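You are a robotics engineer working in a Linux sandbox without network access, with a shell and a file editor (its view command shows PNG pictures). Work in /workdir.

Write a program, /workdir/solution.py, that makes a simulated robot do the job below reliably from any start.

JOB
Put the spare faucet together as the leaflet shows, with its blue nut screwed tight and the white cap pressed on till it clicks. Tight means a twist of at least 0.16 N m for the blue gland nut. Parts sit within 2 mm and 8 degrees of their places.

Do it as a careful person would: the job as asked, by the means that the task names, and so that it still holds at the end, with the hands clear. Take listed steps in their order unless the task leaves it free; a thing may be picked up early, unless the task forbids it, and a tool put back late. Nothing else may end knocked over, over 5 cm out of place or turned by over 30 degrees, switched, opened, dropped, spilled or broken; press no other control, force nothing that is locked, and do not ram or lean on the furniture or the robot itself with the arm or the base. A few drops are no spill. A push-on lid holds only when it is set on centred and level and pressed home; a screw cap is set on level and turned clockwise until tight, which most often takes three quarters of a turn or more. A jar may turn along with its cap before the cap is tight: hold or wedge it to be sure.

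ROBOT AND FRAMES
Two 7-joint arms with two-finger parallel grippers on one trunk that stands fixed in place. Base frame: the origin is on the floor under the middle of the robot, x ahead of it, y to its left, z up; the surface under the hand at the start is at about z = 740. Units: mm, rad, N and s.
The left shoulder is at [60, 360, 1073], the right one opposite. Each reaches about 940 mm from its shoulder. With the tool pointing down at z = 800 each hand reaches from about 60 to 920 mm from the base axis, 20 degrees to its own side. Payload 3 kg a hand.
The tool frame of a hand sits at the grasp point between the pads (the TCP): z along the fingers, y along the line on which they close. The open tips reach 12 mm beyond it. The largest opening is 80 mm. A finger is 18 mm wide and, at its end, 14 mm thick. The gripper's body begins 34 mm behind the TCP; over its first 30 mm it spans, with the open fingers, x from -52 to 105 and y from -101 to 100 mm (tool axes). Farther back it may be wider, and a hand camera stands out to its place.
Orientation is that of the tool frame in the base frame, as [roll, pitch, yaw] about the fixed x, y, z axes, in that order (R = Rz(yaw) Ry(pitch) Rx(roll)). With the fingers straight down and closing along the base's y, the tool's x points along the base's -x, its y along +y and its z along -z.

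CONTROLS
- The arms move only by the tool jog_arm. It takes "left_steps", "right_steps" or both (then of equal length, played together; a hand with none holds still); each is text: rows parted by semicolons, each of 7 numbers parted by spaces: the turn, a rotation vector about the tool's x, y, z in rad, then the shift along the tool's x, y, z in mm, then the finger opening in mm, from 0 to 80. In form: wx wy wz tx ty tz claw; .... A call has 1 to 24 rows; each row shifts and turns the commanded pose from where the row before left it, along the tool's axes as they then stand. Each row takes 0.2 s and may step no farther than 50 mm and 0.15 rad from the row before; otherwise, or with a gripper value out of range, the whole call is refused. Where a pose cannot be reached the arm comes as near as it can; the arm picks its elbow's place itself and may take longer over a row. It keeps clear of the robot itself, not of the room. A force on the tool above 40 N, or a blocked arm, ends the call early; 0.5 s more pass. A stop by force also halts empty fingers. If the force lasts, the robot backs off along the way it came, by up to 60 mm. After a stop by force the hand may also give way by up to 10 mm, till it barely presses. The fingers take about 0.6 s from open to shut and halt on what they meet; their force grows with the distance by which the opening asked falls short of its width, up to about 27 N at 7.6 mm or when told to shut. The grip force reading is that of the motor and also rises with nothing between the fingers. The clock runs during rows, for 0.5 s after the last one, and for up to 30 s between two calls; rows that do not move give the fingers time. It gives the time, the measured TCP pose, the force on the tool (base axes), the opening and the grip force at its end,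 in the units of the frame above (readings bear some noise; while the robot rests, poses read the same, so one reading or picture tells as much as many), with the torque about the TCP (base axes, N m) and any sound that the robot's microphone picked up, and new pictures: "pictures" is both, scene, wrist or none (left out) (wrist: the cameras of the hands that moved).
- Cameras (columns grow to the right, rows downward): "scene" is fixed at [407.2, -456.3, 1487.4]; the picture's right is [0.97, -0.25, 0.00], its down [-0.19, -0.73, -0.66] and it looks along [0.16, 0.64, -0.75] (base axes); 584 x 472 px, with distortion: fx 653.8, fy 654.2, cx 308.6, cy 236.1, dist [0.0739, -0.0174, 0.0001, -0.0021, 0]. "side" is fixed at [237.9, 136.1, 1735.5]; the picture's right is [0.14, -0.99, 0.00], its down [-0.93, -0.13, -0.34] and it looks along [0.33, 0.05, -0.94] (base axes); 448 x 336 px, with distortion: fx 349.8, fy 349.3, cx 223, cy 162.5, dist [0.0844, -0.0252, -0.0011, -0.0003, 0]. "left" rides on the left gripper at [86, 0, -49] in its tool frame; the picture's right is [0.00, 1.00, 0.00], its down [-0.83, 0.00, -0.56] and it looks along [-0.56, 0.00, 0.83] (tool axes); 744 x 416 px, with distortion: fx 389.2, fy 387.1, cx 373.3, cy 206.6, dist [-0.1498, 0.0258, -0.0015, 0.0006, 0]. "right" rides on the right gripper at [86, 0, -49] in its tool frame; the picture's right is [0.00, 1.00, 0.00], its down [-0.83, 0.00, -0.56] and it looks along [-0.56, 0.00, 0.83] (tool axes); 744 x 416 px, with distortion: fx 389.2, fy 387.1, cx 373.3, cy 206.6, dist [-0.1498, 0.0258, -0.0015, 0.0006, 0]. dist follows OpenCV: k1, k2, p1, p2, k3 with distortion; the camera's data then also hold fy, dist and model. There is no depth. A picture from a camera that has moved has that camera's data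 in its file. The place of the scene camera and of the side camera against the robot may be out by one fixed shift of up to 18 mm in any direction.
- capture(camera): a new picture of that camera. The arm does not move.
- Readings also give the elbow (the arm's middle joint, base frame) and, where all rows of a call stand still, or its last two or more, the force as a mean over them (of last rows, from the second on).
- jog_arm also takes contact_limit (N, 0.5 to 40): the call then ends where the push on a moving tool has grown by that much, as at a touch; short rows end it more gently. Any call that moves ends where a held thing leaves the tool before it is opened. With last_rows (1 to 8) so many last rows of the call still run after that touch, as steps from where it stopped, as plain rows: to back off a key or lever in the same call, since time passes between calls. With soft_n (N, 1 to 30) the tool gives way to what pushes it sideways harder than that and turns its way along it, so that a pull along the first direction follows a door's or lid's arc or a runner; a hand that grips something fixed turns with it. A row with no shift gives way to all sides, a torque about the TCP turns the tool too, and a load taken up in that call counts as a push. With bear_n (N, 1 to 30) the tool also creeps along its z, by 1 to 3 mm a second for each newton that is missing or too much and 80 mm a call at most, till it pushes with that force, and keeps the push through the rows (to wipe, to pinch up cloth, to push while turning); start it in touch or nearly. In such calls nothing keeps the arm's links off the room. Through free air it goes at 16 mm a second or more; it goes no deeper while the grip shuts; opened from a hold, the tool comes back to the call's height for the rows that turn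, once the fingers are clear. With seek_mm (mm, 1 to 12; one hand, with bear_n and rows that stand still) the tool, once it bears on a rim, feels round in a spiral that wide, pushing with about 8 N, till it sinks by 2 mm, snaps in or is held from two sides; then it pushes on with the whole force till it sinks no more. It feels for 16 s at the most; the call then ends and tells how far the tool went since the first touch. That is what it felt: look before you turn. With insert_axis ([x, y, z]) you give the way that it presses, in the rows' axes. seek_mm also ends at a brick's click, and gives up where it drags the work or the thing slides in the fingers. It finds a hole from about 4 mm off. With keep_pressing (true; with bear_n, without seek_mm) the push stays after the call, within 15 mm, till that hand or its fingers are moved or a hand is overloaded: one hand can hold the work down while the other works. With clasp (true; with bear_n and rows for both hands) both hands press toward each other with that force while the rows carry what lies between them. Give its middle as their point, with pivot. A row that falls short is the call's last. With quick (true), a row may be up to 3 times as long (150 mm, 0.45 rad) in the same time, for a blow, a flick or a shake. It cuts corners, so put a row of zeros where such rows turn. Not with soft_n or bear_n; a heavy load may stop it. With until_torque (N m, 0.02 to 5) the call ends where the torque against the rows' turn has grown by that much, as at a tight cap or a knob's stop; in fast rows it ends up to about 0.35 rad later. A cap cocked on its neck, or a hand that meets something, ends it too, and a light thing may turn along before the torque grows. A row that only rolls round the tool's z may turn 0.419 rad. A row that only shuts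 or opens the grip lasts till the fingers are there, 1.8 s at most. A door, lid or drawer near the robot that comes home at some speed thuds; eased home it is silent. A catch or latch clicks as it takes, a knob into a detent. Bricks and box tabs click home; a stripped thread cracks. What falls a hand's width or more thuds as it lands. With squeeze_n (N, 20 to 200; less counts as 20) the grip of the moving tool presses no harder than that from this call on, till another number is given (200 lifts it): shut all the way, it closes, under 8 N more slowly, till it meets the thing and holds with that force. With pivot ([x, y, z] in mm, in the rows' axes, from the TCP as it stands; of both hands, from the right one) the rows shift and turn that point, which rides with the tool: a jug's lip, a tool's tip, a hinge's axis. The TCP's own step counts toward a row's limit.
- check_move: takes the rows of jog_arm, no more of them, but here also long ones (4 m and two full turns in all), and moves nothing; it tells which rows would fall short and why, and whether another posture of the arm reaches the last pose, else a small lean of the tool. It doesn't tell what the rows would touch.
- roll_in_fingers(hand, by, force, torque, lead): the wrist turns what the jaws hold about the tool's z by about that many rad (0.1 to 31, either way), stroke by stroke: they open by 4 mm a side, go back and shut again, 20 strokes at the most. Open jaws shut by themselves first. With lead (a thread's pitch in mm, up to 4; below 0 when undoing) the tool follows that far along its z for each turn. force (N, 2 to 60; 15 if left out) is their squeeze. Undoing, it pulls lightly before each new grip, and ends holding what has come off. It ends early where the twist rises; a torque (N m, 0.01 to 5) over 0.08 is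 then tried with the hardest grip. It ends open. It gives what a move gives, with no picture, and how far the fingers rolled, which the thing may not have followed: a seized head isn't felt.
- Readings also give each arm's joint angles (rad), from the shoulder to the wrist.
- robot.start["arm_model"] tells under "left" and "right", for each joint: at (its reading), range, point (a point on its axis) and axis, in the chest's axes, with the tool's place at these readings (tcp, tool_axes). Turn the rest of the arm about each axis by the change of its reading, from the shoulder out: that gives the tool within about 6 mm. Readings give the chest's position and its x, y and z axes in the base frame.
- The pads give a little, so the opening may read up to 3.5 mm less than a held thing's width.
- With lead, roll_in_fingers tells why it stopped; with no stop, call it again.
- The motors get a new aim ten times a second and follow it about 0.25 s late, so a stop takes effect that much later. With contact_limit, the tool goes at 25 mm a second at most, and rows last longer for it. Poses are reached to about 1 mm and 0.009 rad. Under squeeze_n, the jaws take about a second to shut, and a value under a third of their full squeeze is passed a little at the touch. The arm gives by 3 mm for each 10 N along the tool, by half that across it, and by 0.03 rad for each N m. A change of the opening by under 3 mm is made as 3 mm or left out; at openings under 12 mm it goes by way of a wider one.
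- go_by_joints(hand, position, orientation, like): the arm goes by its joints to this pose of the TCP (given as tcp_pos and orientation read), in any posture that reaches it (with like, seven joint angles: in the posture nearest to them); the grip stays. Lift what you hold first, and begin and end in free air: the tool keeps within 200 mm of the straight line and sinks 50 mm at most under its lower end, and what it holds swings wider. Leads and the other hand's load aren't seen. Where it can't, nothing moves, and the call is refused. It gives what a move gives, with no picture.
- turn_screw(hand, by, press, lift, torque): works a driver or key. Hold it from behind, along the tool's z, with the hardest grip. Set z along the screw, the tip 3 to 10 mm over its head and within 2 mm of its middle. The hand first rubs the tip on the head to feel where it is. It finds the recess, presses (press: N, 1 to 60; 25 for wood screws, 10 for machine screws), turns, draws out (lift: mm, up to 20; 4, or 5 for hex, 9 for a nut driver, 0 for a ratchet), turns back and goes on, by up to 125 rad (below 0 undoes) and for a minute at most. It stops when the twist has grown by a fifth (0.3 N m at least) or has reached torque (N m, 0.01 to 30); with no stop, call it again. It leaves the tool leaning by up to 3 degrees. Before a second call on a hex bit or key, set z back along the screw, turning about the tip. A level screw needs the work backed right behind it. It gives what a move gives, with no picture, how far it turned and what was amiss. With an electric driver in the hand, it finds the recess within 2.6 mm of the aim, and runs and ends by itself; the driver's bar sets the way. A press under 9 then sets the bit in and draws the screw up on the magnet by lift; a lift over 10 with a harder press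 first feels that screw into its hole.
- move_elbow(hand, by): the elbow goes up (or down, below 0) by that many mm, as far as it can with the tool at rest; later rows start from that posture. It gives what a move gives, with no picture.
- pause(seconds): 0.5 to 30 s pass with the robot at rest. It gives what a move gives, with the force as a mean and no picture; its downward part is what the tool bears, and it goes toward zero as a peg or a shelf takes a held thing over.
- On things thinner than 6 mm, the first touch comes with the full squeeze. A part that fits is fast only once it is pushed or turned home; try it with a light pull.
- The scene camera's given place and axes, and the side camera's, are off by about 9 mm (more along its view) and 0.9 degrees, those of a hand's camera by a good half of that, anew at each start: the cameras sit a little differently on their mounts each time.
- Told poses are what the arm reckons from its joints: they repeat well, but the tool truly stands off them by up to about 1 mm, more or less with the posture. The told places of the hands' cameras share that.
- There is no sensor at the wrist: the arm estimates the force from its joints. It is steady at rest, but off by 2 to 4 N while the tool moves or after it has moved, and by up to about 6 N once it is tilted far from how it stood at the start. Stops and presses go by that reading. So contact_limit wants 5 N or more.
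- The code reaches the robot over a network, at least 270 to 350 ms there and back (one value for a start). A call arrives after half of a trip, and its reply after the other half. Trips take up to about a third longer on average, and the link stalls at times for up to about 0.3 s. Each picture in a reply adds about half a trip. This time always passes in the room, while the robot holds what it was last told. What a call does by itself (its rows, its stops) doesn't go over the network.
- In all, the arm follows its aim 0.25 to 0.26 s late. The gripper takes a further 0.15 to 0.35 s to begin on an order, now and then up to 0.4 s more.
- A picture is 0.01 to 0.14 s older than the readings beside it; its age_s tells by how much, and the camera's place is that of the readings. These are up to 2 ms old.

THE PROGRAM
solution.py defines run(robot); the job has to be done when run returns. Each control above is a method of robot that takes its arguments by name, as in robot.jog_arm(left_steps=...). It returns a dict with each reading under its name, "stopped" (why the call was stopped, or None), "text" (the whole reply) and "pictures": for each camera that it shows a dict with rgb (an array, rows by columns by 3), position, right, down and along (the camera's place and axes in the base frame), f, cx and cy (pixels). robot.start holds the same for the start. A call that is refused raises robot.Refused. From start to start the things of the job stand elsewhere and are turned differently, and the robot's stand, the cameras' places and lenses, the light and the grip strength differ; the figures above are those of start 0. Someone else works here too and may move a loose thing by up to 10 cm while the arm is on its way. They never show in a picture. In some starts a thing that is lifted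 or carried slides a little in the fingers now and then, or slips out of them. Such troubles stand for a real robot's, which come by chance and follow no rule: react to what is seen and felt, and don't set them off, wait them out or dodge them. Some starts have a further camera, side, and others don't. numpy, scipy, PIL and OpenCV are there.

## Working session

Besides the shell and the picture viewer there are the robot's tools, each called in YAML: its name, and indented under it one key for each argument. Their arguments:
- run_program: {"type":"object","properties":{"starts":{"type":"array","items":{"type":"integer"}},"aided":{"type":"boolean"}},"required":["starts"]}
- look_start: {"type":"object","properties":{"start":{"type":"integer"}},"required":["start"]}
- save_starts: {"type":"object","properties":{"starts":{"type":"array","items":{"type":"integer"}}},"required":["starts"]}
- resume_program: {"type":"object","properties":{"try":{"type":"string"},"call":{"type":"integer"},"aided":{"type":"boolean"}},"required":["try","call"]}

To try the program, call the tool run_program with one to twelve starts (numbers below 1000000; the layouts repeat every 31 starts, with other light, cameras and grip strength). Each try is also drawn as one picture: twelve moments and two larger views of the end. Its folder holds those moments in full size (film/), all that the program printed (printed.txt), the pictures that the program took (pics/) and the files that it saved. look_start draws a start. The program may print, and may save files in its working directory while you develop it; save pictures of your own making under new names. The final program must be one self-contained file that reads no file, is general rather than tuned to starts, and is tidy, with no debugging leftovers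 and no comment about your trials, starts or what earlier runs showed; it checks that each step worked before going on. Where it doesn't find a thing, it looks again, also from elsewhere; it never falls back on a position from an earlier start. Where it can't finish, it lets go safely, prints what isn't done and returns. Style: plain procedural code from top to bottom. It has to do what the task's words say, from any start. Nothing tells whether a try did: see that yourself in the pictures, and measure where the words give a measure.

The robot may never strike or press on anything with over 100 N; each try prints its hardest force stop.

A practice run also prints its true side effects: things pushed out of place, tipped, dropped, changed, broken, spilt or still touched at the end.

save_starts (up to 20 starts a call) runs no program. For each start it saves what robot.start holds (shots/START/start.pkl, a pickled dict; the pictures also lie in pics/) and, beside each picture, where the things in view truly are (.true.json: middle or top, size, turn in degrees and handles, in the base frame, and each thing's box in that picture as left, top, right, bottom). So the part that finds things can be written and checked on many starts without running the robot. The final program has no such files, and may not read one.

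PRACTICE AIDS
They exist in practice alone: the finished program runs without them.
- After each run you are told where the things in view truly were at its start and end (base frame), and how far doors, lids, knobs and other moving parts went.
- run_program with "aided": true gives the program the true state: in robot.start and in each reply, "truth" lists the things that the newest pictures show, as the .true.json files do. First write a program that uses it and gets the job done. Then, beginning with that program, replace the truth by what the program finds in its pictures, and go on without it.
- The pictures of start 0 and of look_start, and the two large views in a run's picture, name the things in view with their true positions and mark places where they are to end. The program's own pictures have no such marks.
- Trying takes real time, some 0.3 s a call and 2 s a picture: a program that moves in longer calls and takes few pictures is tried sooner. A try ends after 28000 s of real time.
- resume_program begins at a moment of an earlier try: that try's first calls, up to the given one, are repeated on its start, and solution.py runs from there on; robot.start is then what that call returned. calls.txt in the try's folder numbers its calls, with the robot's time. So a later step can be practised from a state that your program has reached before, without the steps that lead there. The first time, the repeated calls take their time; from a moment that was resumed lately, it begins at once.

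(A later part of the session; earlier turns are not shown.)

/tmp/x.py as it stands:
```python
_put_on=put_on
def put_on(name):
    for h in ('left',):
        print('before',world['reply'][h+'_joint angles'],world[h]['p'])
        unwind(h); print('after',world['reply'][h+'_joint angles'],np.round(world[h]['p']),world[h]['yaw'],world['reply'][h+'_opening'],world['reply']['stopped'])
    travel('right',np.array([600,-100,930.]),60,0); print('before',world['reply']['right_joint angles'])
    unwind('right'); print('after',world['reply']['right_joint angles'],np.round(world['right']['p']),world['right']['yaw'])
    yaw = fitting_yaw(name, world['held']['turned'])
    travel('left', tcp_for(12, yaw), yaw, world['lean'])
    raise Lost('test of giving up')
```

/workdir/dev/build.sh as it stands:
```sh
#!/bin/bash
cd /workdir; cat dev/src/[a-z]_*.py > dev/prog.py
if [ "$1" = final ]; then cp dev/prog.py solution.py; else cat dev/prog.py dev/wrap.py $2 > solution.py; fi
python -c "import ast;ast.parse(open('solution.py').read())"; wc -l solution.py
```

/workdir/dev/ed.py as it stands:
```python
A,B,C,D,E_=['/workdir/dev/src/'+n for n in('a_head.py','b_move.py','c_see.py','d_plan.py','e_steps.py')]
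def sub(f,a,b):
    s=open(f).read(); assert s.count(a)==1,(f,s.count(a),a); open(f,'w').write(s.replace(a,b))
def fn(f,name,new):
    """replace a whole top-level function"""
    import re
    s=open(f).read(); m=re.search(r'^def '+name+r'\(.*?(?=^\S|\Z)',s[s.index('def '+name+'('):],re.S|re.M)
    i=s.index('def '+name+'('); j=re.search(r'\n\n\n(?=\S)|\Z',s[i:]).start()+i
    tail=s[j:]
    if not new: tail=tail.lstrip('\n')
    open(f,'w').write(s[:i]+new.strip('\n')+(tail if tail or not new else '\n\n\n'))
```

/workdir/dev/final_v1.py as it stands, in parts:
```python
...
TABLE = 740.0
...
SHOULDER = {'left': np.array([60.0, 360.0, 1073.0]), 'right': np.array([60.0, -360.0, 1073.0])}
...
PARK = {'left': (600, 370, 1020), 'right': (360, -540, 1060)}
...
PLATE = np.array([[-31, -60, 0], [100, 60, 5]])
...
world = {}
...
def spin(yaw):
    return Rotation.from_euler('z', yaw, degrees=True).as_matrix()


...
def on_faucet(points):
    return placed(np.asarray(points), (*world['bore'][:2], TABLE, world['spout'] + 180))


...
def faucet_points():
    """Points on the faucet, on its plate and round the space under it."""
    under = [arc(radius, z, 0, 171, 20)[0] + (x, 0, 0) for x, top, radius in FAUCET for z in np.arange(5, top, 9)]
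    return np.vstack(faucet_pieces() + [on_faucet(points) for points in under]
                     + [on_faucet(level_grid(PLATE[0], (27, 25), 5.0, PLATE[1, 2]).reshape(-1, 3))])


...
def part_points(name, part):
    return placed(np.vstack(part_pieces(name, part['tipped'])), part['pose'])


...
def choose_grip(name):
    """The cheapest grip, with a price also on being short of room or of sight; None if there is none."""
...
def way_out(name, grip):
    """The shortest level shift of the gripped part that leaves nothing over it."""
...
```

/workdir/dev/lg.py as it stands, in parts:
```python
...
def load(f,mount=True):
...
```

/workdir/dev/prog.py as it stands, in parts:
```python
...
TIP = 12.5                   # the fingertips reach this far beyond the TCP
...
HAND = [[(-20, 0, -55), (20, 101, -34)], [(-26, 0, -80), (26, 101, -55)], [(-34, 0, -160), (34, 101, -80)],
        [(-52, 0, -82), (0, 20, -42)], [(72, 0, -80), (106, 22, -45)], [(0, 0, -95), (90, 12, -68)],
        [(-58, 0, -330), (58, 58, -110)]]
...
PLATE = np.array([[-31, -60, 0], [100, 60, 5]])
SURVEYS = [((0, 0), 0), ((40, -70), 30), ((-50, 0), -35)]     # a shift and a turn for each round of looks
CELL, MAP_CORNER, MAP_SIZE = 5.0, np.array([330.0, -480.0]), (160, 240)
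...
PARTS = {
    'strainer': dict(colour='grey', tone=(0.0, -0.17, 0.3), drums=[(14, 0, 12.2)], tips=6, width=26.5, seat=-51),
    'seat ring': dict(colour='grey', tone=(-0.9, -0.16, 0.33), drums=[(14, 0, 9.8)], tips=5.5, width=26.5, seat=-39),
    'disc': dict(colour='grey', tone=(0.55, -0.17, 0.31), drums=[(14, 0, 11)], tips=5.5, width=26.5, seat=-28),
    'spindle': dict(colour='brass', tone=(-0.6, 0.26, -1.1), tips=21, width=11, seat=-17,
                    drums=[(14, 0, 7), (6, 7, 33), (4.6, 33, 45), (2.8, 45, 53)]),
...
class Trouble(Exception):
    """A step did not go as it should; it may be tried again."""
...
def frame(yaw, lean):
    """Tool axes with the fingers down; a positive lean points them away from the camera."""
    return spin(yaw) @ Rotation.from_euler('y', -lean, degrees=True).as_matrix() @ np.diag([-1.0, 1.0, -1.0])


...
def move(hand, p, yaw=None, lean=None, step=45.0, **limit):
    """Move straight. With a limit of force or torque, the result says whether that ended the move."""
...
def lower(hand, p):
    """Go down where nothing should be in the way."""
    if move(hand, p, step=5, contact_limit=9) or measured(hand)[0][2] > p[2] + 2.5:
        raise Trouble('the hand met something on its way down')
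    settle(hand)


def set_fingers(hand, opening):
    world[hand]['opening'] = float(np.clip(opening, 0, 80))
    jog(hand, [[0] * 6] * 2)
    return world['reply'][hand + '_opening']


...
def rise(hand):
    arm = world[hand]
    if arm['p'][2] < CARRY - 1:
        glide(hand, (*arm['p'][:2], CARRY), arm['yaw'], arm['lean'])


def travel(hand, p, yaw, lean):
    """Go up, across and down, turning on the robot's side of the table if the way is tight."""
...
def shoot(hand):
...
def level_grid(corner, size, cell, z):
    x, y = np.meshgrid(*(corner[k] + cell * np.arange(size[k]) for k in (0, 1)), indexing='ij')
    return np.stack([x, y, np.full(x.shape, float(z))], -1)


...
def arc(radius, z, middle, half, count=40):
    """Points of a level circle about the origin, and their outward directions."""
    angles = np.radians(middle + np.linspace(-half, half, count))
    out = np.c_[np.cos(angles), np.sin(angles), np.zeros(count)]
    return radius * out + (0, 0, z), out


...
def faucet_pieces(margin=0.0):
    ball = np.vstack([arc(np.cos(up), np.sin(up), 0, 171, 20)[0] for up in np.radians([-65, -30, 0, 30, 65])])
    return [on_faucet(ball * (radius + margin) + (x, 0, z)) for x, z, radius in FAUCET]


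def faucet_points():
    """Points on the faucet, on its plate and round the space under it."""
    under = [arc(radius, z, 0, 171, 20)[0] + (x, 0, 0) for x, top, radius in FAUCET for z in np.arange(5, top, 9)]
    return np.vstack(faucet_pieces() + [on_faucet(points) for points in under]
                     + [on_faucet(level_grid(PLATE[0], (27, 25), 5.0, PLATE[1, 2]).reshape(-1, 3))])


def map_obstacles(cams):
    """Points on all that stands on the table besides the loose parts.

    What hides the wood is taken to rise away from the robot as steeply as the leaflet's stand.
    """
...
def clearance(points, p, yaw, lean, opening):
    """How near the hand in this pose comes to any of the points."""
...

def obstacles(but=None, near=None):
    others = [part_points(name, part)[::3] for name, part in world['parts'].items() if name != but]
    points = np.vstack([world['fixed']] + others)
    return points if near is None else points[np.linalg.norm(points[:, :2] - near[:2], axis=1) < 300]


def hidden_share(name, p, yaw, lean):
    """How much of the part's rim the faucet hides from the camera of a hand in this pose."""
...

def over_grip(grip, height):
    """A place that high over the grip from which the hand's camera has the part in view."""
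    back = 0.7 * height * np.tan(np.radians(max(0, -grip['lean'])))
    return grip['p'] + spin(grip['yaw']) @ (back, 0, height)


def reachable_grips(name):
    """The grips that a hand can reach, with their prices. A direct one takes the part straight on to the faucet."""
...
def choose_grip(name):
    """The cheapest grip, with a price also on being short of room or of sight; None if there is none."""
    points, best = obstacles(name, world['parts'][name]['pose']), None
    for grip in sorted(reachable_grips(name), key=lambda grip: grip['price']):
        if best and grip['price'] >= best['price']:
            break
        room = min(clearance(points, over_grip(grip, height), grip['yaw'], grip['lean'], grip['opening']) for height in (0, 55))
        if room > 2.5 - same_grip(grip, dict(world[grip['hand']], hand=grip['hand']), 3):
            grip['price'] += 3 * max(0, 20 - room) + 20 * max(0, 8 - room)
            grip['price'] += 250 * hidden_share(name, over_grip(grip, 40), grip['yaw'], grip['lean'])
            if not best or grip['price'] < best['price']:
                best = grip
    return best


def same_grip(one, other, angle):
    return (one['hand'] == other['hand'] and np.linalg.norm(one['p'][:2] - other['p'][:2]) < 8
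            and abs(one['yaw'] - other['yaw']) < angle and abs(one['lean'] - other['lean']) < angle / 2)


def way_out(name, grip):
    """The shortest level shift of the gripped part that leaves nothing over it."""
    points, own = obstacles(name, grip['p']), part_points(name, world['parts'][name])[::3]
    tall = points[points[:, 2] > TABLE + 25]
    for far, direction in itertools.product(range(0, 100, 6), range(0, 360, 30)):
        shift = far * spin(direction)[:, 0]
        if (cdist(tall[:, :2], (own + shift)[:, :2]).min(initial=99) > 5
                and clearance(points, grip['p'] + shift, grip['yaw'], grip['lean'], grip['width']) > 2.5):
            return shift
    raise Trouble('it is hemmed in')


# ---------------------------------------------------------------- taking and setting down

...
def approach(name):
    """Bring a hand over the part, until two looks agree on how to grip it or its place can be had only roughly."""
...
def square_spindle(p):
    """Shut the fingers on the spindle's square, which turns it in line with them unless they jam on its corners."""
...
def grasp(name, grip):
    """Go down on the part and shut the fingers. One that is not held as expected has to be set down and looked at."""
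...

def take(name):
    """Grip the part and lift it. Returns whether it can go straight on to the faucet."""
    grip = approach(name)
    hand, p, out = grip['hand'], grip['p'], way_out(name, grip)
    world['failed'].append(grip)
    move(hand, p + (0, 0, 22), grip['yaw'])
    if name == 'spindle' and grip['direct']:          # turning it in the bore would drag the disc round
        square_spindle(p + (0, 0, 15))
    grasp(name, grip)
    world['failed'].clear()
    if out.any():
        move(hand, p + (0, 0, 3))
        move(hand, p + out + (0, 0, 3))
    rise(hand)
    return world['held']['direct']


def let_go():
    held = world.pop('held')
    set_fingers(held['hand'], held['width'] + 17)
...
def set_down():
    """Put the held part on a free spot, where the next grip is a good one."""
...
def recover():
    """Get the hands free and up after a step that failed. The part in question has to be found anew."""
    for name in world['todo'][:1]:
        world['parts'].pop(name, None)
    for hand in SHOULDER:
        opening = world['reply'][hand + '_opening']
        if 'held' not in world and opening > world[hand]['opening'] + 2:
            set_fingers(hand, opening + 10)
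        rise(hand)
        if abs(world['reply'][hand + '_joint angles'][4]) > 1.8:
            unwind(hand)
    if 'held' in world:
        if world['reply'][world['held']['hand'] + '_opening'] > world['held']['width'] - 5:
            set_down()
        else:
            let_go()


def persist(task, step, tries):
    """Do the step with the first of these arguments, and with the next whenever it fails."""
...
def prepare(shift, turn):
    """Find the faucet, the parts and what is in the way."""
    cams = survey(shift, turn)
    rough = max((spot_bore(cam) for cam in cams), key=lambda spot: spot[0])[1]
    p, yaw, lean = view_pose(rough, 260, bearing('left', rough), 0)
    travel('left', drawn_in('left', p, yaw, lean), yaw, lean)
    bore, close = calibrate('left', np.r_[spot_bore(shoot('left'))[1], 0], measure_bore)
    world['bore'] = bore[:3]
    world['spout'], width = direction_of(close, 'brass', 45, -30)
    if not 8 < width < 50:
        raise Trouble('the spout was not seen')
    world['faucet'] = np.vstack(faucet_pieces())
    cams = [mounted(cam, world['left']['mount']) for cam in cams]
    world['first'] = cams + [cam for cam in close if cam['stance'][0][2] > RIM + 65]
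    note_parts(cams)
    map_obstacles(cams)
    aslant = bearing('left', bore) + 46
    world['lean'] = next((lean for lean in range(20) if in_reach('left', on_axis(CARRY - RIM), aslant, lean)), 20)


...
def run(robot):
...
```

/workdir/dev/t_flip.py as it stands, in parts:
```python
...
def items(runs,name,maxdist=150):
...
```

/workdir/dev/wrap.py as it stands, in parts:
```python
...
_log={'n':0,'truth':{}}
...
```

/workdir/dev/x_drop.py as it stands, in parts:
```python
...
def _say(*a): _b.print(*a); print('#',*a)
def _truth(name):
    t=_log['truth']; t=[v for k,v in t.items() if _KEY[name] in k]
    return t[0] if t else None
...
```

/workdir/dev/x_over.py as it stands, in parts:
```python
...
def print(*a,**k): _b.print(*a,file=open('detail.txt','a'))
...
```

View /workdir/dev/m.png

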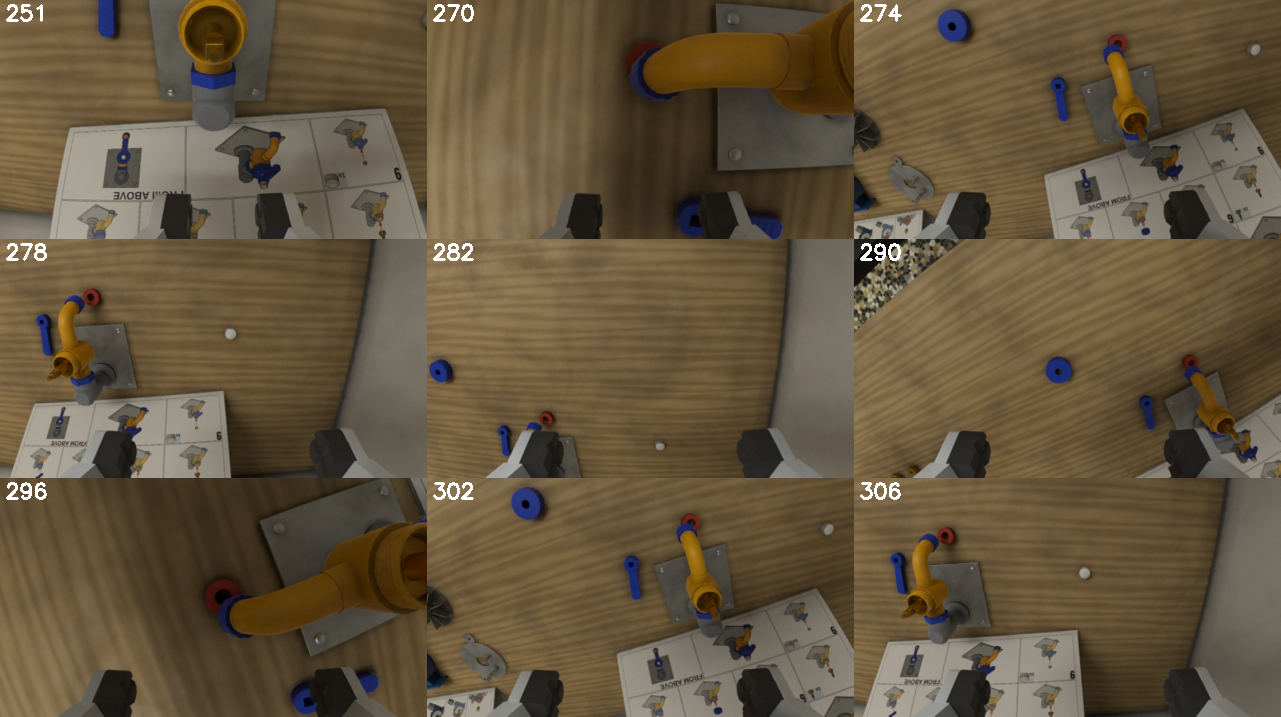

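```bash
cd /workdir; cat > dev/t_map.py <<'EOF'
import sys,pickle,glob,time
import numpy as np
src=sys.argv[1]; G={}; exec(open(src).read(),G); globals().update({k:v for k,v in G.items() if k!='__builtins__'})
w=pickle.load(open(glob.glob(f'runs/{sys.argv[2]}*')[0]+'/world.pkl','rb')); world.update(w); world['parts']={}
if 'faucet_under' in G or "world['under']" in open(src).read():
    old=w['fixed']; q=(old-world['bore'])@spin(world['spout']+180)
    keep=~((q[:,0]>-95)&(q[:,0]<101)&(np.abs(q[:,1])<61)&(old[:,2]<TABLE+120))
    world['fixed']=np.vstack([old[keep],faucet_points()]); world['under']=under_faucet()
for h in SHOULDER: world[h].update(p=np.array(PARK[h],float))
step=int(sys.argv[3]); xs=range(-120,-19,step) if len(sys.argv)<6 else range(*eval(sys.argv[5]),step); ys=range(60,-61,-step) if len(sys.argv)<7 else range(*eval(sys.argv[6]),-step)
t=time.time(); out=[]
for name in sys.argv[4].split(','):
    yaw=0
    if ':' in name: name,yaw=name.split(':'); yaw=float(yaw)
    rows=[f'{name} {yaw}'.ljust(len(xs)+6)]
    for y in ys:
        r=f'{y:4d} '
        for x in xs:
            p=on_faucet([[x,y,0]])[0]; part=dict(pose=np.r_[p,yaw],tipped=0); pts=part_points(name,part)
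            q=(pts-world['bore'])@spin(world['spout']+180)
            inplate=np.any(np.all((q[:,:2]>PLATE[0,:2])&(q[:,:2]<PLATE[1,:2]),axis=1))
            if inplate or cdist(pts,world['faucet']).min()<1.5 or (name=='spindle' and np.hypot(x+74,y)<18): r+=' '; continue
            world['parts']={name:part}; g=choose_grip(name)
            c='#'
            if g:
                c='.' if g['direct'] else ('r' if g['hand']=='right' else '+' if g['lean']>20 else '-' if g['lean']<-20 else 'o')
                try: way_out(name,g)
                except Trouble: c='H'
            r+=c
        rows.append(r+' ')
    out.append(rows)
for l in zip(*out): print('|'.join(l))
print(round(time.time()-t),'s')
EOF
python dev/t_map.py dev/final_v1.py 053_start335 10 "packing ring,cap,nut,spindle,lever:180,lever:90"
```

```text
Still running in the background as job /tmp/bash_jobs.1000/98f7744ac43c (pid 10899).
```

```bash
cd /workdir; cat > /tmp/e.py <<'EOF'
import sys,re; sys.path.insert(0,'dev')
from ed import *
fn(C,'faucet_points','''
def faucet_points():
    plate = level_grid(PLATE[0], (27, 25), 5.0, PLATE[1, 2]).reshape(-1, 3)
    return np.vstack(faucet_pieces() + [on_faucet(plate)])


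def under_faucet():
    """Points round the space under the faucet, from where nothing can go straight up."""
    return on_faucet(np.vstack([arc(radius, z, 0, 171, 20)[0] + (x, 0, 0)
                                for x, top, radius in FAUCET for z in np.arange(5, top, 9)]))
''')
sub(E_,"    world['faucet'] = np.vstack(faucet_pieces())\n","    world['faucet'], world['under'] = np.vstack(faucet_pieces()), under_faucet()\n")
fn(D,'over_grip','''
def over_grip(grip, height):
    """The place that high over the grip on the hand's way in, which slants with a steep lean."""
    back = SLANT * height * np.tan(np.radians(grip['lean'])) * (abs(grip['lean']) > 20)
    return grip['p'] + spin(grip['yaw']) @ (-back, 0, height)
''')
sub(D,"        room = min(clearance(points, over_grip(grip, height), grip['yaw'], grip['lean'], grip['opening']) for height in (0, 55))\n",
"""        room = min(clearance(among, over_grip(grip, height), grip['yaw'], grip['lean'], grip['opening'])
                   for among, height in [(points, 0), (points, 18), (points, 36), (solid, 55)])
""")
sub(D,"""    points, best = obstacles(name, world['parts'][name]['pose']), None
""","""    points, best = obstacles(name, world['parts'][name]['pose']), None
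    solid = np.vstack([points, world['under']])
""")
fn(D,'way_out','''
def way_out(name, grip):
    """The shortest level shift that leaves nothing over the gripped part or the hand."""
    points, own = obstacles(name, grip['p']), part_points(name, world['parts'][name])[::3]
    tall, solid = points[points[:, 2] > TABLE + 22], np.vstack([points, world['under']])
    for far, direction in itertools.product(range(0, 100, 6), range(0, 360, 30)):
        shift = far * spin(direction)[:, 0]
        if cdist(tall[:, :2], (own + shift)[:, :2]).min(initial=99) > 5 and all(
                clearance(among, grip['p'] + share * shift + (0, 0, 3), grip['yaw'], grip['lean'], grip['width']) > 2.5
                for among, share in [(solid, 1), (points, 0.67), (points, 0.33)]):
            return shift
    raise Trouble('it is hemmed in')
''')
fn(D,'take','''
def take(name):
    """Grip the part and lift it. Returns whether it can go straight on to the faucet."""
    grip = approach(name)
    hand, p, out = grip['hand'], grip['p'], way_out(name, grip)
    world['failed'].append(grip)
    world[hand]['retreat'] = over_grip(grip, 55)
    move(hand, over_grip(grip, 22), grip['yaw'])
    if name == 'spindle' and grip['direct']:          # turning it in the bore would drag the disc round
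        square_spindle(p + (0, 0, 15))
    grasp(name, grip)
    world['failed'].clear()
    if out.any():
        move(hand, p + (0, 0, 3))
        move(hand, p + out + (0, 0, 3))
    del world[hand]['retreat']
    rise(hand)
    return world['held']['direct']
''')
sub(E_,"""            set_fingers(hand, opening + 10)
""","""            set_fingers(hand, opening + 10)
        if 'retreat' in world[hand]:
            move(hand, world[hand].pop('retreat'))
""")
sub(A,"SURVEYS =","SLANT = 0.85\nSURVEYS =")
EOF
python /tmp/e.py; dev/build.sh; cat > /tmp/prof.py <<'EOF'
import sys,pickle,glob,time,cProfile
import numpy as np
G={}; exec(open('dev/prog.py').read(),G); globals().update({k:v for k,v in G.items() if k!='__builtins__'})
w=pickle.load(open('runs/053_start335/world.pkl','rb')); world.update(w); world['under']=under_faucet()
world['parts']={'cap':dict(pose=np.r_[on_faucet([[20,0,0]])[0],0],tipped=0)}
print(len(obstacles('cap',world['parts']['cap']['pose'])),len(list(reachable_grips('cap'))))
cProfile.run("print(choose_grip('cap'))",sort='cumtime')
EOF
python /tmp/prof.py | head -20
```

```text
1474 solution.py
6805 1532
None
         1668307 function calls in 16.258 seconds

   Ordered by: cumulative time

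   ncalls  tottime  percall  cumtime  percall filename:lineno(function)
        1    0.000    0.000   16.258   16.258 {built-in method builtins.exec}
        1    0.000    0.000   16.258   16.258 <string>:1(<module>)
        1    0.038    0.038   16.258   16.258 <string>:881(choose_grip)
     1532    0.019    0.000   15.839    0.010 {built-in method builtins.min}
     7660    0.031    0.000   15.821    0.002 <string>:888(<genexpr>)
     6128    6.764    0.001   15.237    0.002 <string>:771(clearance)
   169605    6.477    0.000    6.477    0.000 {method 'reduce' of 'numpy.ufunc' objects}
    57481    0.080    0.000    6.099    0.000 fromnumeric.py:2589(all)
    57481    0.136    0.000    6.019    0.000 fromnumeric.py:89(_wrapreduction_any_all)
    59270    0.350    0.000    0.958    0.000 _linalg.py:2623(norm)
    55152    0.093    0.000    0.897    0.000 fromnumeric.py:2241(clip)
    55152    0.046    0.000    0.804    0.000 fromnumeric.py:51(_wrapfunc)
    55152    0.032    0.000    0.734    0.000 {method 'clip' of 'numpy.ndarray' objects}
```

```bash
cd /workdir; kill -- -$(cat /tmp/bash_jobs.1000/98f7744ac43c/pid); cat > /tmp/e.py <<'EOF'
import sys,re; sys.path.insert(0,'dev')
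from ed import *
fn(D,'clearance','''
def clearance(points, p, yaw, lean, opening):
    """How near the hand in this pose comes to any of the points, up to 60."""
    half = opening / 2
    finger = [[(-9, half, -8), (9, half + 15, TIP)], [(-11, half, -34), (11, half + 28, -8)]]
    x, y, z = (frame(yaw, lean).T @ (points - p).T).astype(np.float32)
    low, high = np.float32(finger + HAND).transpose(1, 2, 0)[..., None]
    gaps = (np.maximum(np.maximum(low[k] - q, q - high[k]), 0) for k, q in enumerate((x, np.abs(y), z)))
    return float(np.sqrt(sum(gap * gap for gap in gaps).min(initial=60 ** 2)))
''')
EOF
python /tmp/e.py; dev/build.sh; python /tmp/prof.py | head -14
python - <<'EOF'
import pickle,numpy as np
A={};B={}
exec(open('dev/final_v1.py').read(),A); exec(open('dev/prog.py').read(),B)
w=pickle.load(open('runs/053_start335/world.pkl','rb')); r=np.random.default_rng(0); e=0
for i in range(300):
    a=(w['fixed'],w['bore']+r.normal(0,90,3),r.uniform(-180,180),r.uniform(-40,30),r.uniform(0,80)); e=max(e,abs(A['clearance'](*a)-B['clearance'](*a)))
print(e,B['clearance'](np.zeros((0,3)),np.zeros(3),0,0,10))
EOF
```

```text
1471 solution.py
6805 1532
None
         540755 function calls in 3.399 seconds

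   Ordered by: cumulative time

   ncalls  tottime  percall  cumtime  percall filename:lineno(function)
        1    0.000    0.000    3.399    3.399 {built-in method builtins.exec}
        1    0.000    0.000    3.399    3.399 <string>:1(<module>)
        1    0.021    0.021    3.399    3.399 <string>:878(choose_grip)
     1532    0.006    0.000    2.993    0.002 {built-in method builtins.min}
     7660    0.021    0.000    2.987    0.000 <string>:885(<genexpr>)
     6128    0.708    0.000    2.690    0.000 <string>:771(clearance)
     6894    0.276    0.000    1.610    0.000 {built-in method builtins.sum}
5.0097646351332514e-06 60.0
```

```bash
cd /workdir; python - <<'EOF'
import re
s=open('dev/final_v1.py').read(); n=open('dev/prog.py').read()
g=lambda t: t[t.index('def clearance('):t.index('def obstacles(')]
open('/tmp/v1fast.py','w').write(s.replace(g(s),g(n)))
EOF
export OMP_NUM_THREADS=1 OPENBLAS_NUM_THREADS=1
(timeout 560 python dev/t_map.py /tmp/v1fast.py 053_start335 10 "packing ring,cap,nut,spindle,lever:180,lever:90" -120,-29 50,-51 > /tmp/m1.txt 2>&1 &) ; timeout 560 python dev/t_map.py dev/prog.py 053_start335 10 "packing ring,cap,nut,spindle,lever:180,lever:90" -120,-29 50,-51 > /tmp/m2.txt 2>&1; sleep 5; cat /tmp/m1.txt /tmp/m2.txt
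```

```text
packing ring 0  |cap 0           |nut 0           |spindle 0       |lever 180.0     |lever 90.0      
  50 ...+++++   |  50 ...++++++  |  50 ...++++    |  50 ...o++++   |  50 ..oooorr   |  50 .ooooooo   
  40 ..++++++   |  40 ..+++++++  |  40 ..+++++    |  40 ..o+++++   |  40 .ooooo+#   |  40 .ooooooo   
  30 .+++++++   |  30 .+++--++#  |  30 .++++++    |  30 ..oo++++   |  30 .ooo++##   |  30 .ooooo++   
  20 .++++-##   |  20 .+++-####  |  20 .+++++#    |  20 ..o++###   |  20 ooo+++##   |  20 oo+++ooo   
  10 .+r+####   |  10 .+++#####  |  10 +++rrr#    |  10 .o+    #   |  10 ooo+++##   |  10 o+++++++   
   0 .+++-r##   |   0 .+r+#####  |   0 .+++r-#    |   0 .o+    #   |   0 ooo++r+#   |   0 o+++++++   
 -10 .+++-###   | -10 .+++#####  | -10 .+++--#    | -10 .o+    #   | -10 ooo+++##   | -10 o+++++--   
 -20 .++++-##   | -20 .+++-####  | -20 .++++r#    | -20 ..o+r###   | -20 ooo+++##   | -20 ooo--###   
 -30 ..+++---   | -30 ..++----#  | -30 ..++++r    | -30 ..oo+rrr   | -30 .ooo++##   | -30 ..-+----   
 -40 ..++-++-   | -40 ..++-++-+  | -40 ..+++++    | -40 ..o-----   | -40 .ooooo+#   | -40 ..o---+-   
 -50 ...+++++   | -50 ...+++--+  | -50 ...++++    | -50 ...o----   | -50 ..oooo+r   | -50 ...-+---   
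450 s
```

```bash
cd /workdir; cat > /tmp/e.py <<'EOF'
import sys,re; sys.path.insert(0,'dev')
from ed import *
fn(D,'choose_grip','''
def room_for(grip, points):
    """The least clearance on the hand's way in to the grip. Where that way begins, nothing may be over the hand."""
    room = 60
    for height in (0, 55, 18, 36):
        if room > 0:
            among = np.vstack([points, world['under']]) if height == 55 else points
            room = min(room, clearance(among, over_grip(grip, height), grip['yaw'], grip['lean'], grip['opening']))
    return room


def choose_grip(name):
    """The cheapest grip, with a price also on being short of room or of sight; None if there is none."""
    points, best = obstacles(name, world['parts'][name]['pose']), None
    for grip in sorted(reachable_grips(name), key=lambda grip: grip['price']):
        if best and grip['price'] >= best['price']:
            break
        room = room_for(grip, points)
        if room > 2.5 - same_grip(grip, dict(world[grip['hand']], hand=grip['hand']), 3):
            grip['price'] += 3 * max(0, 20 - room) + 20 * max(0, 8 - room)
            grip['price'] += 250 * hidden_share(name, over_grip(grip, 40), grip['yaw'], grip['lean'])
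            if not best or grip['price'] < best['price']:
                best = grip
    return best
''')
EOF
python /tmp/e.py; dev/build.sh; python /tmp/prof.py | head -4
export OMP_NUM_THREADS=1 OPENBLAS_NUM_THREADS=1
(timeout 560 python dev/t_map.py dev/prog.py 053_start335 10 "packing ring,cap,nut" -100,-29 40,-41 > /tmp/m1.txt 2>&1 &) ; timeout 560 python dev/t_map.py dev/prog.py 053_start335 10 "spindle,lever:180,lever:90" -100,-29 40,-41 > /tmp/m2.txt 2>&1; sleep 20; cat /tmp/m1.txt /tmp/m2.txt
```

```text
1479 solution.py
6805 1532
None
         304814 function calls in 0.812 seconds

spindle 0     |lever 180.0   |lever 90.0    
  40 o+++++   |  40 oo+or#   |  40 oooooo   
  30 o+++++   |  30 oo++r#   |  30 oooo++   
  20 o+++--   |  20 o+++r#   |  20 +++ooo   
  10 +    #   |  10 o+++r#   |  10 ++++++   
   0 +    #   |   0 o++rrr   |   0 ++++++   
 -10 +    #   | -10 o+++r#   | -10 ++++--   
 -20 o+rr--   | -20 o+++r#   | -20 +---#-   
 -30 o+++--   | -30 oo++r#   | -30 ------   
 -40 o-----   | -40 oo+or#   | -40 ----+-   
39 s
```

```bash
cd /workdir; cat /tmp/m1.txt; export OMP_NUM_THREADS=1 OPENBLAS_NUM_THREADS=1; sed 's/^SLANT = 0.85/SLANT = 1.0/' dev/prog.py > /tmp/s10.py; (timeout 560 python dev/t_map.py /tmp/s10.py 053_start335 10 "packing ring,cap,nut" -100,-29 40,-41 > /tmp/m1.txt 2>&1 &) ;  timeout 560 python dev/t_map.py dev/prog.py 053_start334 10 "packing ring,cap,nut" -100,-29 40,-41 > /tmp/m2.txt 2>&1; sleep 20; cat /tmp/m1.txt /tmp/m2.txt
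```

```text
packing ring 0|cap 0         |nut 0         
  40 ++++++   |  40 +++++-+  |  40 +++++    
  30 ++++++   |  30 ++-++++  |  30 +++++    
  20 +++---   |  20 ++----#  |  20 ++++-    
  10 +r--##   |  10 +r--###  |  10 +rrr-    
   0 ++--##   |   0 +rrr###  |   0 ++--#    
 -10 ++--##   | -10 ++--###  | -10 ++---    
 -20 +++---   | -20 ++----#  | -20 +++--    
 -30 +---+-   | -30 +---+--  | -30 +++++    
 -40 ++++--   | -40 +++++--  | -40 +++--    
149 s
packing ring 0|cap 0         |nut 0         
  40 ++++++   |  40 +++++++  |  40 +++++    
  30 ++++++   |  30 +++++++  |  30 +++++    
  20 +++---   |  20 ++----#  |  20 ++++-    
  10 ++--##   |  10 ++--###  |  10 ++rr-    
   0 ++--##   |   0 ++-r###  |   0 ++--#    
 -10 ++--##   | -10 ++-####  | -10 ++--#    
 -20 +++-r#   | -20 ++-rr##  | -20 +++-#    
 -30 +---+r   | -30 +---+rr  | -30 +++++    
 -40 ++++-r   | -40 +++++rr  | -40 +++--    
136 s
```

```bash
cd /workdir; cat /tmp/m1.txt; cat dev/x_drop.py
```

```text
packing ring 0|cap 0         |nut 0         
  40 ++++++   |  40 +++++-+  |  40 +++++    
  30 ++++++   |  30 ++-++++  |  30 +++++    
  20 +++---   |  20 ++----#  |  20 ++++-    
  10 +r--##   |  10 +r--###  |  10 +rrr-    
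   0 ++--##   |   0 +rrr###  |   0 ++--#    
 -10 ++--##   | -10 ++--###  | -10 ++---    
 -20 +++---   | -20 ++----#  | -20 +++--    
 -30 +---+-   | -30 +---+--  | -30 +++++    
 -40 ++++--   | -40 +++++--  | -40 +++--    
149 s

import builtins as _b
def print(*a,**k): _b.print(*a,file=open('detail.txt','a'))
def _say(*a): _b.print(*a); print('#',*a)
def _truth(name):
    t=_log['truth']; t=[v for k,v in t.items() if _KEY[name] in k]
    return t[0] if t else None
def _fetch(name):
    for k in range(6):
        if take(name): return k
        set_down()
    raise Trouble('it could not be brought to lie as needed')
def _run(robot):
    world.clear()
    world.update(robot=robot, reply=robot.start, parts={}, todo=list(PARTS), failed=[], fixed=np.zeros((0, 3)), brought=None, fallen=None, screwed=0.0, heard='')
    for hand in SHOULDER:
        world[hand] = dict(opening=80.0, mount=np.zeros(6)); adopt_pose(hand)
    persist(prepare, SURVEYS)
    rng=np.random.default_rng(int(world['bore'][0]*1000))
    for name in _NAMES:
        world['todo']=[name]+[n for n in PARTS if n!=name]; world['fallen']=None; line=name+':'
        for k in range(_DROPS+1):
            n0=_log['n']
            try:
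                persist(_fetch,[[name]]*4); t=_truth(name)
                good=t['tilt']<10 or (t['tilt']>170 and name in('seat ring','disc','packing ring'))
                if k: line+=f" {'ok' if good else 'WRONG'}({_log['n']-n0})"
            except (Lost,Trouble) as e:
                line+=f" FAIL p{n0} {e}"; world['parts'].pop(name,None); t=_truth(name)
                if 'held' in world: let_go()
                if t and t['centre'][2]<790 and t['centre'][2]>700: world['parts'][name]=dict(pose=np.r_[t['centre'][:2],TABLE,t['yaw']],tipped=0)
                if t and t['centre'][2]>=790: _say(line); return
                break
            if k==_DROPS: set_down(); break
            try:
                h='left'; arm=world[h]; a=arm['p'].copy(); b=on_axis(CARRY-RIM); f=min(1,max(0,rng.uniform(-0.3,1.05))); p=a+f*(b-a)+(0,0,rng.uniform(-60,0)*(f==0))
                if _NEAR: p=b+np.r_[rng.uniform(-70,50),rng.choice([-1,1])*rng.uniform(32,80),-10]
                lean=arm['lean']+rng.uniform(0,30); move(h,p+(0,0,10),None,lean)
                arm['opening']=world['held']['width']+17; move(h,p+np.r_[rng.normal(0,12,2),10])
            except Trouble as e: print('real slip',e)
            world.pop('held',None); world['parts'].pop(name,None); set_fingers('left',60)
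            _log['truth'].clear(); shoot('left'); p,yaw,lean=view_pose(np.r_[p[:2],TABLE],400,bearing('left',p),-10); travel('left',drawn_in('left',p,yaw,lean),yaw,lean); shoot('left'); t=_truth(name)
            line+=' | '+(f"{np.round(np.array(t['centre'])-on_axis(-105)).astype(int).tolist()} t{t['tilt']}" if t else '?')
        _say(line)
```

```bash
cd /workdir; python - <<'EOF'
import sys; sys.path.insert(0,'dev')
from ed import *
sub(A,"SLANT = 0.85\n","")
sub(D,"SLANT * height","0.85 * height")
s=open('dev/x_drop.py').read().replace("persist(prepare, SURVEYS)","persist('prep',prepare, SURVEYS)").replace("persist(_fetch,","persist('fetch',_fetch,")
open('dev/x_drop.py','w').write(s)
head=s[:s.index("    rng=np.random")]
open('dev/x_under.py','w').write(head+'''
    global reachable_grips
    rng=np.random.default_rng(int(world['bore'][0]*1000)); RG=reachable_grips
    for name in _NAMES:
        world['todo']=[name]+[n for n in PARTS if n!=name]; world['fallen']=None
        try:
            persist('fetch',_fetch,[[name]]*4) if name in('lever',) or name not in world['parts'] or not (choose_grip(name) or {}).get('direct') else None
            if 'held' in world: set_down()
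            real=world['parts'][name]
            for _ in range(40):
                x,y=rng.uniform(-92,-46),rng.uniform(-24,24); tgt=dict(pose=np.r_[on_faucet([[x,y,0]])[0],0],tipped=0); pts=part_points(name,tgt)
                if (pts[:,0].max()>world['bore'][0]-33) or cdist(pts,world['faucet']).min()<2 or (name=='spindle' and np.hypot(x+74,y)<20): continue
                if any(cdist(pts[:,:2],part_points(n,q)[:,:2]).min()<3 for n,q in world['parts'].items() if n!=name): continue
                world['parts'][name]=tgt; g=choose_grip(name)
                if g and (g['lean']<-20 or g['hand']=='right' or rng.random()<0.3): break
            out=way_out(name,g); off=(g['p']-tgt['pose'][:3])@spin(g['yaw']); world['parts'][name]=real
            def only(n):
                for q in RG(n):
                    if q['hand']==g['hand'] and q['lean']==g['lean']==q['release'] and np.allclose((q['p']-world['parts'][n]['pose'][:3])@spin(q['yaw']),off,atol=0.1): yield q
            reachable_grips=only
            try: persist('pick',take,[[name]]*3)
            finally: reachable_grips=RG
            h=g['hand']; travel(h,g['p']+out+(0,0,55),g['yaw'],g['lean']); lower(h,g['p']+out+(0,0,3)); move(h,g['p']+(0,0,3),step=5,contact_limit=9); move(h,g['p'])
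            world.pop('held'); set_fingers(h,g['opening']); move(h,over_grip(g,55)); rise(h); world['parts'][name]=real
        except (Lost,Trouble) as e:
            _say(name,'setup failed',e); recover(); continue
        line=f"{name} ({x:.0f},{y:.0f}) {h[0]}{g['lean']} out{np.round(out[:2])}"; n0=_log['n']
        try:
            persist('fetch',_fetch,[[name]]*5); shoot('left'); t=_truth(name); line+=f" ok p{n0}+{_log['n']-n0} tilt {t['tilt']} z {t['centre'][2]}"; set_down()
        except (Lost,Trouble) as e:
            line+=f" FAIL p{n0} {e}"; _say(line); recover(); return
        _say(line)
''')
EOF
(cat dev/x_under.py; echo "_NAMES=['packing ring','cap','seat ring','strainer','nut','disc','spindle']") > /tmp/x.py; dev/build.sh dev /tmp/x.py
```

```text
1529 solution.py
```

run_program:
  starts: [335,338]
  aided: true

```text
start 335: the program ran to its end; ended at 1414 s after 877 calls; force stops 0; side effects: none; picture: runs/056_start335/film.png
truly, at the start (base frame, mm): steel strainer cup middle [737.0, 488.0, 746.0], turned 159.0 degrees; black seat ring middle [617.0, 78.0, 745.0], turned 6.0 degrees; white valve disc middle [461.0, 336.0, 745.0], turned -10.0 degrees; brass spindle middle [680.0, 281.0, 766.0], turned 29.0 degrees; red packing ring middle [627.0, 420.0, 745.0], turned -105.0 degrees; blue faucet lever middle [711.0, 59.0, 746.0], turned -130.0 degrees; blue gland nut middle [575.0, -21.0, 748.0], turned 77.0 degrees; white lever cap middle [623.0, 195.0, 746.0], turned -99.0 degrees
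truly, at the end (base frame, mm): steel strainer cup middle [591.0, -139.0, 746.0], turned -3.0 degrees; black seat ring middle [489.0, -120.0, 745.0], turned -52.0 degrees; white valve disc middle [651.0, -59.0, 745.0], turned -119.0 degrees; brass spindle middle [591.0, 321.0, 766.0], turned -95.0 degrees; red packing ring middle [627.0, 420.0, 745.0], turned -105.0 degrees; blue faucet lever middle [711.0, 59.0, 746.0], turned -130.0 degrees; blue gland nut middle [531.0, 60.0, 748.0], turned 122.0 degrees; white lever cap middle [451.0, 0.0, 746.0], turned -30.0 degrees; faucet leaflet middle [931.0, 292.0, 873.0], turned -77.0 degrees; fan wheel middle [620.0, -360.0, 761.0], turned -90.0 degrees
packing ring setup failed it is hemmed in
cap (-66,-20) l-49 out[ -6. -10.] ok p21+15 tilt 0 z 914.0
seat ring (-88,-14) l31 out[-16.  -9.] ok p39+6 tilt 0 z 913.0
strainer (-77,-9) l-49 out[-15. -26.] ok p47+16 tilt 0 z 912.0
nut (-90,-16) l31 out[-21. -12.] ok p65+13 tilt 0 z 915.0
disc (-92,-12) l31 out[-18.   0.] ok p80+16 tilt 0 z 913.0
spindle (-51,22) l-49 out[ 6. 10.] ok p98+6 tilt 0 z 918.0

start 338: the program ran to its end; ended at 1468 s after 893 calls; force stops 0; side effects: none; picture: runs/056_start338/film.png
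truly, at the start (base frame, mm): steel strainer cup middle [451.0, 247.0, 746.0], turned -50.0 degrees; black seat ring middle [541.0, 210.0, 745.0], turned -102.0 degrees; white valve disc middle [656.0, 282.0, 745.0], turned -92.0 degrees; brass spindle middle [663.0, -80.0, 766.0], turned 52.0 degrees; red packing ring middle [665.0, 31.0, 745.0], turned 54.0 degrees; blue faucet lever middle [580.0, 1.0, 746.0], turned 12.0 degrees; blue gland nut middle [547.0, 143.0, 748.0], turned 116.0 degrees; white lever cap middle [701.0, 349.0, 746.0], turned 49.0 degrees
truly, at the end (base frame, mm): steel strainer cup middle [451.0, 247.0, 746.0], turned -50.0 degrees; black seat ring middle [541.0, 210.0, 745.0], turned -102.0 degrees; white valve disc middle [591.0, 319.0, 745.0], turned 69.0 degrees; brass spindle middle [489.0, -122.0, 766.0], turned 131.0 degrees; red packing ring middle [665.0, 31.0, 745.0], turned 54.0 degrees; blue faucet lever middle [580.0, 1.0, 746.0], turned 12.0 degrees; blue gland nut middle [541.0, 147.0, 748.0], turned 113.0 degrees; white lever cap middle [429.0, -22.0, 746.0], turned -1.0 degrees; fan wheel middle [570.0, -410.0, 761.0], turned -90.0 degrees; blower side plate middle [737.0, -409.0, 765.0], turned -70.0 degrees
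packing ring setup failed pick failed 3 times
cap (-90,-17) l-49 out[ -6. -10.] ok p24+18 tilt 0 z 914.0
seat ring setup failed pick failed 3 times
strainer setup failed pick failed 3 times
nut setup failed pick failed 3 times
disc (-78,-7) l-49 out[-26. -15.] ok p78+38 tilt 0 z 913.0
spindle (-75,-22) r31 out[-16.  -9.] ok p126+11 tilt 0 z 918.0
```

```bash
cd /workdir; cat runs/056_start335/detail.txt | cut -c1-170; echo; cat runs/056_start338/detail.txt | cut -c1-170
```

```text
prepared [719.6 170. ] -180.0 lean 0 missing []
  plan packing ring l 90 -34 relay -34 w26.5 667 192 0 
# packing ring setup failed it is hemmed in
  plan cap l -20 24 relay 24 w17 622 196 0 
  plan cap l 100 -34 relay -34 w17 624 195 0 
  plan cap l -80 31 relay 31 w17 623 193 0 
  plan cap l -80 -49 relay -49 w17 654 150 0 
  plan cap l -40 -49 relay -49 w17 450 0 -3 
  plan cap l -90 -42 relay -42 w17 654 148 0 
  plan cap l -80 -49 relay -49 w17 654 150 0 
# cap (-66,-20) l-49 out[ -6. -10.] ok p21+15 tilt 0 z 914.0
  plan seat ring l 30 31 relay 31 w26.5 632 156 0 
  plan seat ring l 0 31 relay 31 w26.5 619 78 0 
  plan seat ring l 30 31 relay 31 w26.5 628 155 0 
  plan seat ring l 30 31 relay 31 w26.5 631 157 0 
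# seat ring (-88,-14) l31 out[-16.  -9.] ok p39+6 tilt 0 z 913.0
  plan strainer l 10 31 relay 31 w26.5 635 171 0 
  plan strainer l -100 -49 relay -49 w26.5 643 161 0 
  plan strainer l -130 -49 relay -49 w26.5 737 488 0 
  plan strainer l -132 -49 relay -49 w26.5 629 154 48 90
# strainer (-77,-9) l-49 out[-15. -26.] ok p47+16 tilt 0 z 912.0
  plan nut l 20 31 relay 31 w43.7 630 154 0 
  plan nut l -50 31 relay 31 w43.7 574 -21 0 
  plan nut l 20 31 relay 31 w43.7 629 154 0 
  plan nut l 30 31 relay 31 w43.7 634 155 0 
# nut (-90,-16) l31 out[-21. -12.] ok p65+13 tilt 0 z 915.0
  plan disc l 20 31 relay 31 w26.5 628 158 0 
  plan disc l 60 31 relay 31 w26.5 460 336 0 
  plan disc l -152 -48 relay 32 w26.5 623 158 28 90
  plan disc l -152 -48 relay 32 w26.5 626 158 28 90
  plan disc l -176 -48 relay 32 w26.5 644 -61 4 90
# disc (-92,-12) l31 out[-18.   0.] ok p80+16 tilt 0 z 913.0
  plan spindle l -90 24 relay 24 w11 672 192 0 
  plan spindle l -60 24 relay 24 w11 629 194 0 
  plan spindle l -70 24 relay 24 w11 636 188 0 
  plan spindle l 60 24 relay 24 w11 633 151 0 
  plan spindle l 80 -49 relay -49 w11 669 192 0 
  plan spindle l 60 -49 relay -49 w11 680 282 0 
  plan spindle l 80 -49 relay -49 w11 669 196 0 
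# spindle (-51,22) l-49 out[ 6. 10.] ok p98+6 tilt 0 z 918.0
END 39 elbow (397, 574.8) q7 3.485 cpu 71 pics 104 todo ['spindle', 'strainer', 'seat ring', 'disc', 'packing ring', 'nut', 'lever', 'cap']

prepared [669.6 122. ] -180.0 lean 0 missing []
  plan packing ring l -90 -49 relay -49 w26.5 582 104 0 
pick: no hand can get at it
pick: no hand can get at it
pick: no hand can get at it
# packing ring setup failed pick failed 3 times
  plan cap l -90 -49 relay -49 w17 580 105 0 
  plan cap l -70 -49 relay -49 w17 699 351 0 
  plan cap l -90 -49 relay -49 w17 579 102 0 
fetch: the fingers did not shut on it
# cap (-90,-17) l-49 out[ -6. -10.] ok p24+18 tilt 0 z 914.0
  plan seat ring l 90 -49 relay -49 w26.5 607 144 0 
pick: no hand can get at it
pick: no hand can get at it
pick: no hand can get at it
# seat ring setup failed pick failed 3 times
  plan strainer l 90 -49 relay -49 w26.5 618 143 0 
pick: no hand can get at it
pick: no hand can get at it
pick: no hand can get at it
# strainer setup failed pick failed 3 times
  plan nut l 90 -42 relay -42 w43.7 612 141 0 
pick: no hand can get at it
pick: no hand can get at it
pick: no hand can get at it
# nut setup failed pick failed 3 times
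  plan disc l -110 -49 relay -49 w26.5 592 115 0 
  plan disc l 40 -49 relay -49 w26.5 654 283 0 
  plan disc l 24 31 relay 31 w26.5 584 111 44 90
fetch: no hand can get at it
  plan disc l 48 31 relay 31 w26.5 584 111 48 90
  plan disc l -132 -48 relay 32 w26.5 582 104 48 90
  plan disc l 48 31 relay 31 w26.5 588 110 48 90
  plan disc l -132 -48 relay 32 w26.5 583 104 48 90
  plan disc l 48 31 relay 31 w26.5 588 109 48 90
  plan disc l -132 -48 relay 32 w26.5 583 104 48 90
  plan disc l 48 31 relay 31 w26.5 588 110 48 90
  plan disc l -132 -48 relay 32 w26.5 582 104 48 90
  plan disc l 48 31 relay 31 w26.5 587 109 48 90
  plan disc l -132 -48 relay 32 w26.5 583 104 48 90
  plan disc l 48 31 relay 31 w26.5 587 110 48 90
  plan disc l -132 -48 relay 32 w26.5 582 104 48 90
fetch: it was not seen clearly
  plan disc l -90 -49 relay -49 w26.5 589 115 0 
  plan disc l 40 31 relay 31 w26.5 584 111 40 90
   ~slid disc _run 116 [-2.2  0.2 -0.7] tilt 0 yaw -179
# disc (-78,-7) l-49 out[-26. -15.] ok p78+38 tilt 0 z 913.0
  plan spindle r 90 31 relay 31 w11 595 100 0 
  plan spindle r 30 31 relay 31 w11 662 -77 0 
  plan spindle r 90 31 relay 31 w11 595 102 0 
# spindle (-75,-22) r31 out[-16.  -9.] ok p126+11 tilt 0 z 918.0
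END 25 elbow (397, 661.8) q7 2.482 cpu 65 pics 137 todo ['spindle', 'strainer', 'seat ring', 'disc', 'packing ring', 'nut', 'lever', 'cap']
```

```bash
cd /workdir; cat > /tmp/t.py <<'EOF'
import sys,pickle,glob,time
import numpy as np
G={}; exec(open('dev/prog.py').read(),G); globals().update({k:v for k,v in G.items() if k!='__builtins__'})
w=pickle.load(open('runs/056_start335/world.pkl','rb')); world.update(w)
n='packing ring'; world['parts'][n]=dict(pose=np.r_[667,192,740,0.],tipped=0); g=choose_grip(n); print(g)
points=obstacles(n,g['p']); solid=np.vstack([points,world['under']]); own=part_points(n,world['parts'][n])[::3]; tall=points[points[:,2]>TABLE+22]
print(room_for(g,points))
for sh in [(0,0,0),(0,6,0),(0,12,0),(0,18,0),(0,30,0),(-6,10,0),(6,10,0)]:
    sh=np.array(sh,float); print(sh,round(cdist(tall[:,:2],(own+sh)[:,:2]).min(),1),[round(clearance(a,g['p']+sh+(0,0,3),g['yaw'],g['lean'],g['width']),1) for a in (solid,points)])
EOF
python /tmp/t.py
```

```text
{'hand': 'left', 'p': array([667.        , 192.        , 762.71610934]), 'yaw': np.float64(90.0), 'lean': -34, 'release': -34, 'width': 26.5, 'direct': False, 'price': np.float64(604.6117098390289), 'opening': 36.5}
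2.605884552001953
[0. 0. 0.] 0.2 [0.0, 1.3]
[0. 6. 0.] 2.8 [0.0, 0.0]
[ 0. 12.  0.] 8.7 [0.0, 0.0]
[ 0. 18.  0.] 14.7 [0.0, 0.0]
[ 0. 30.  0.] 26.7 [0.0, 0.0]
[-6. 10.  0.] 6.7 [0.0, 0.0]
[ 6. 10.  0.] 6.8 [0.0, 0.0]
```

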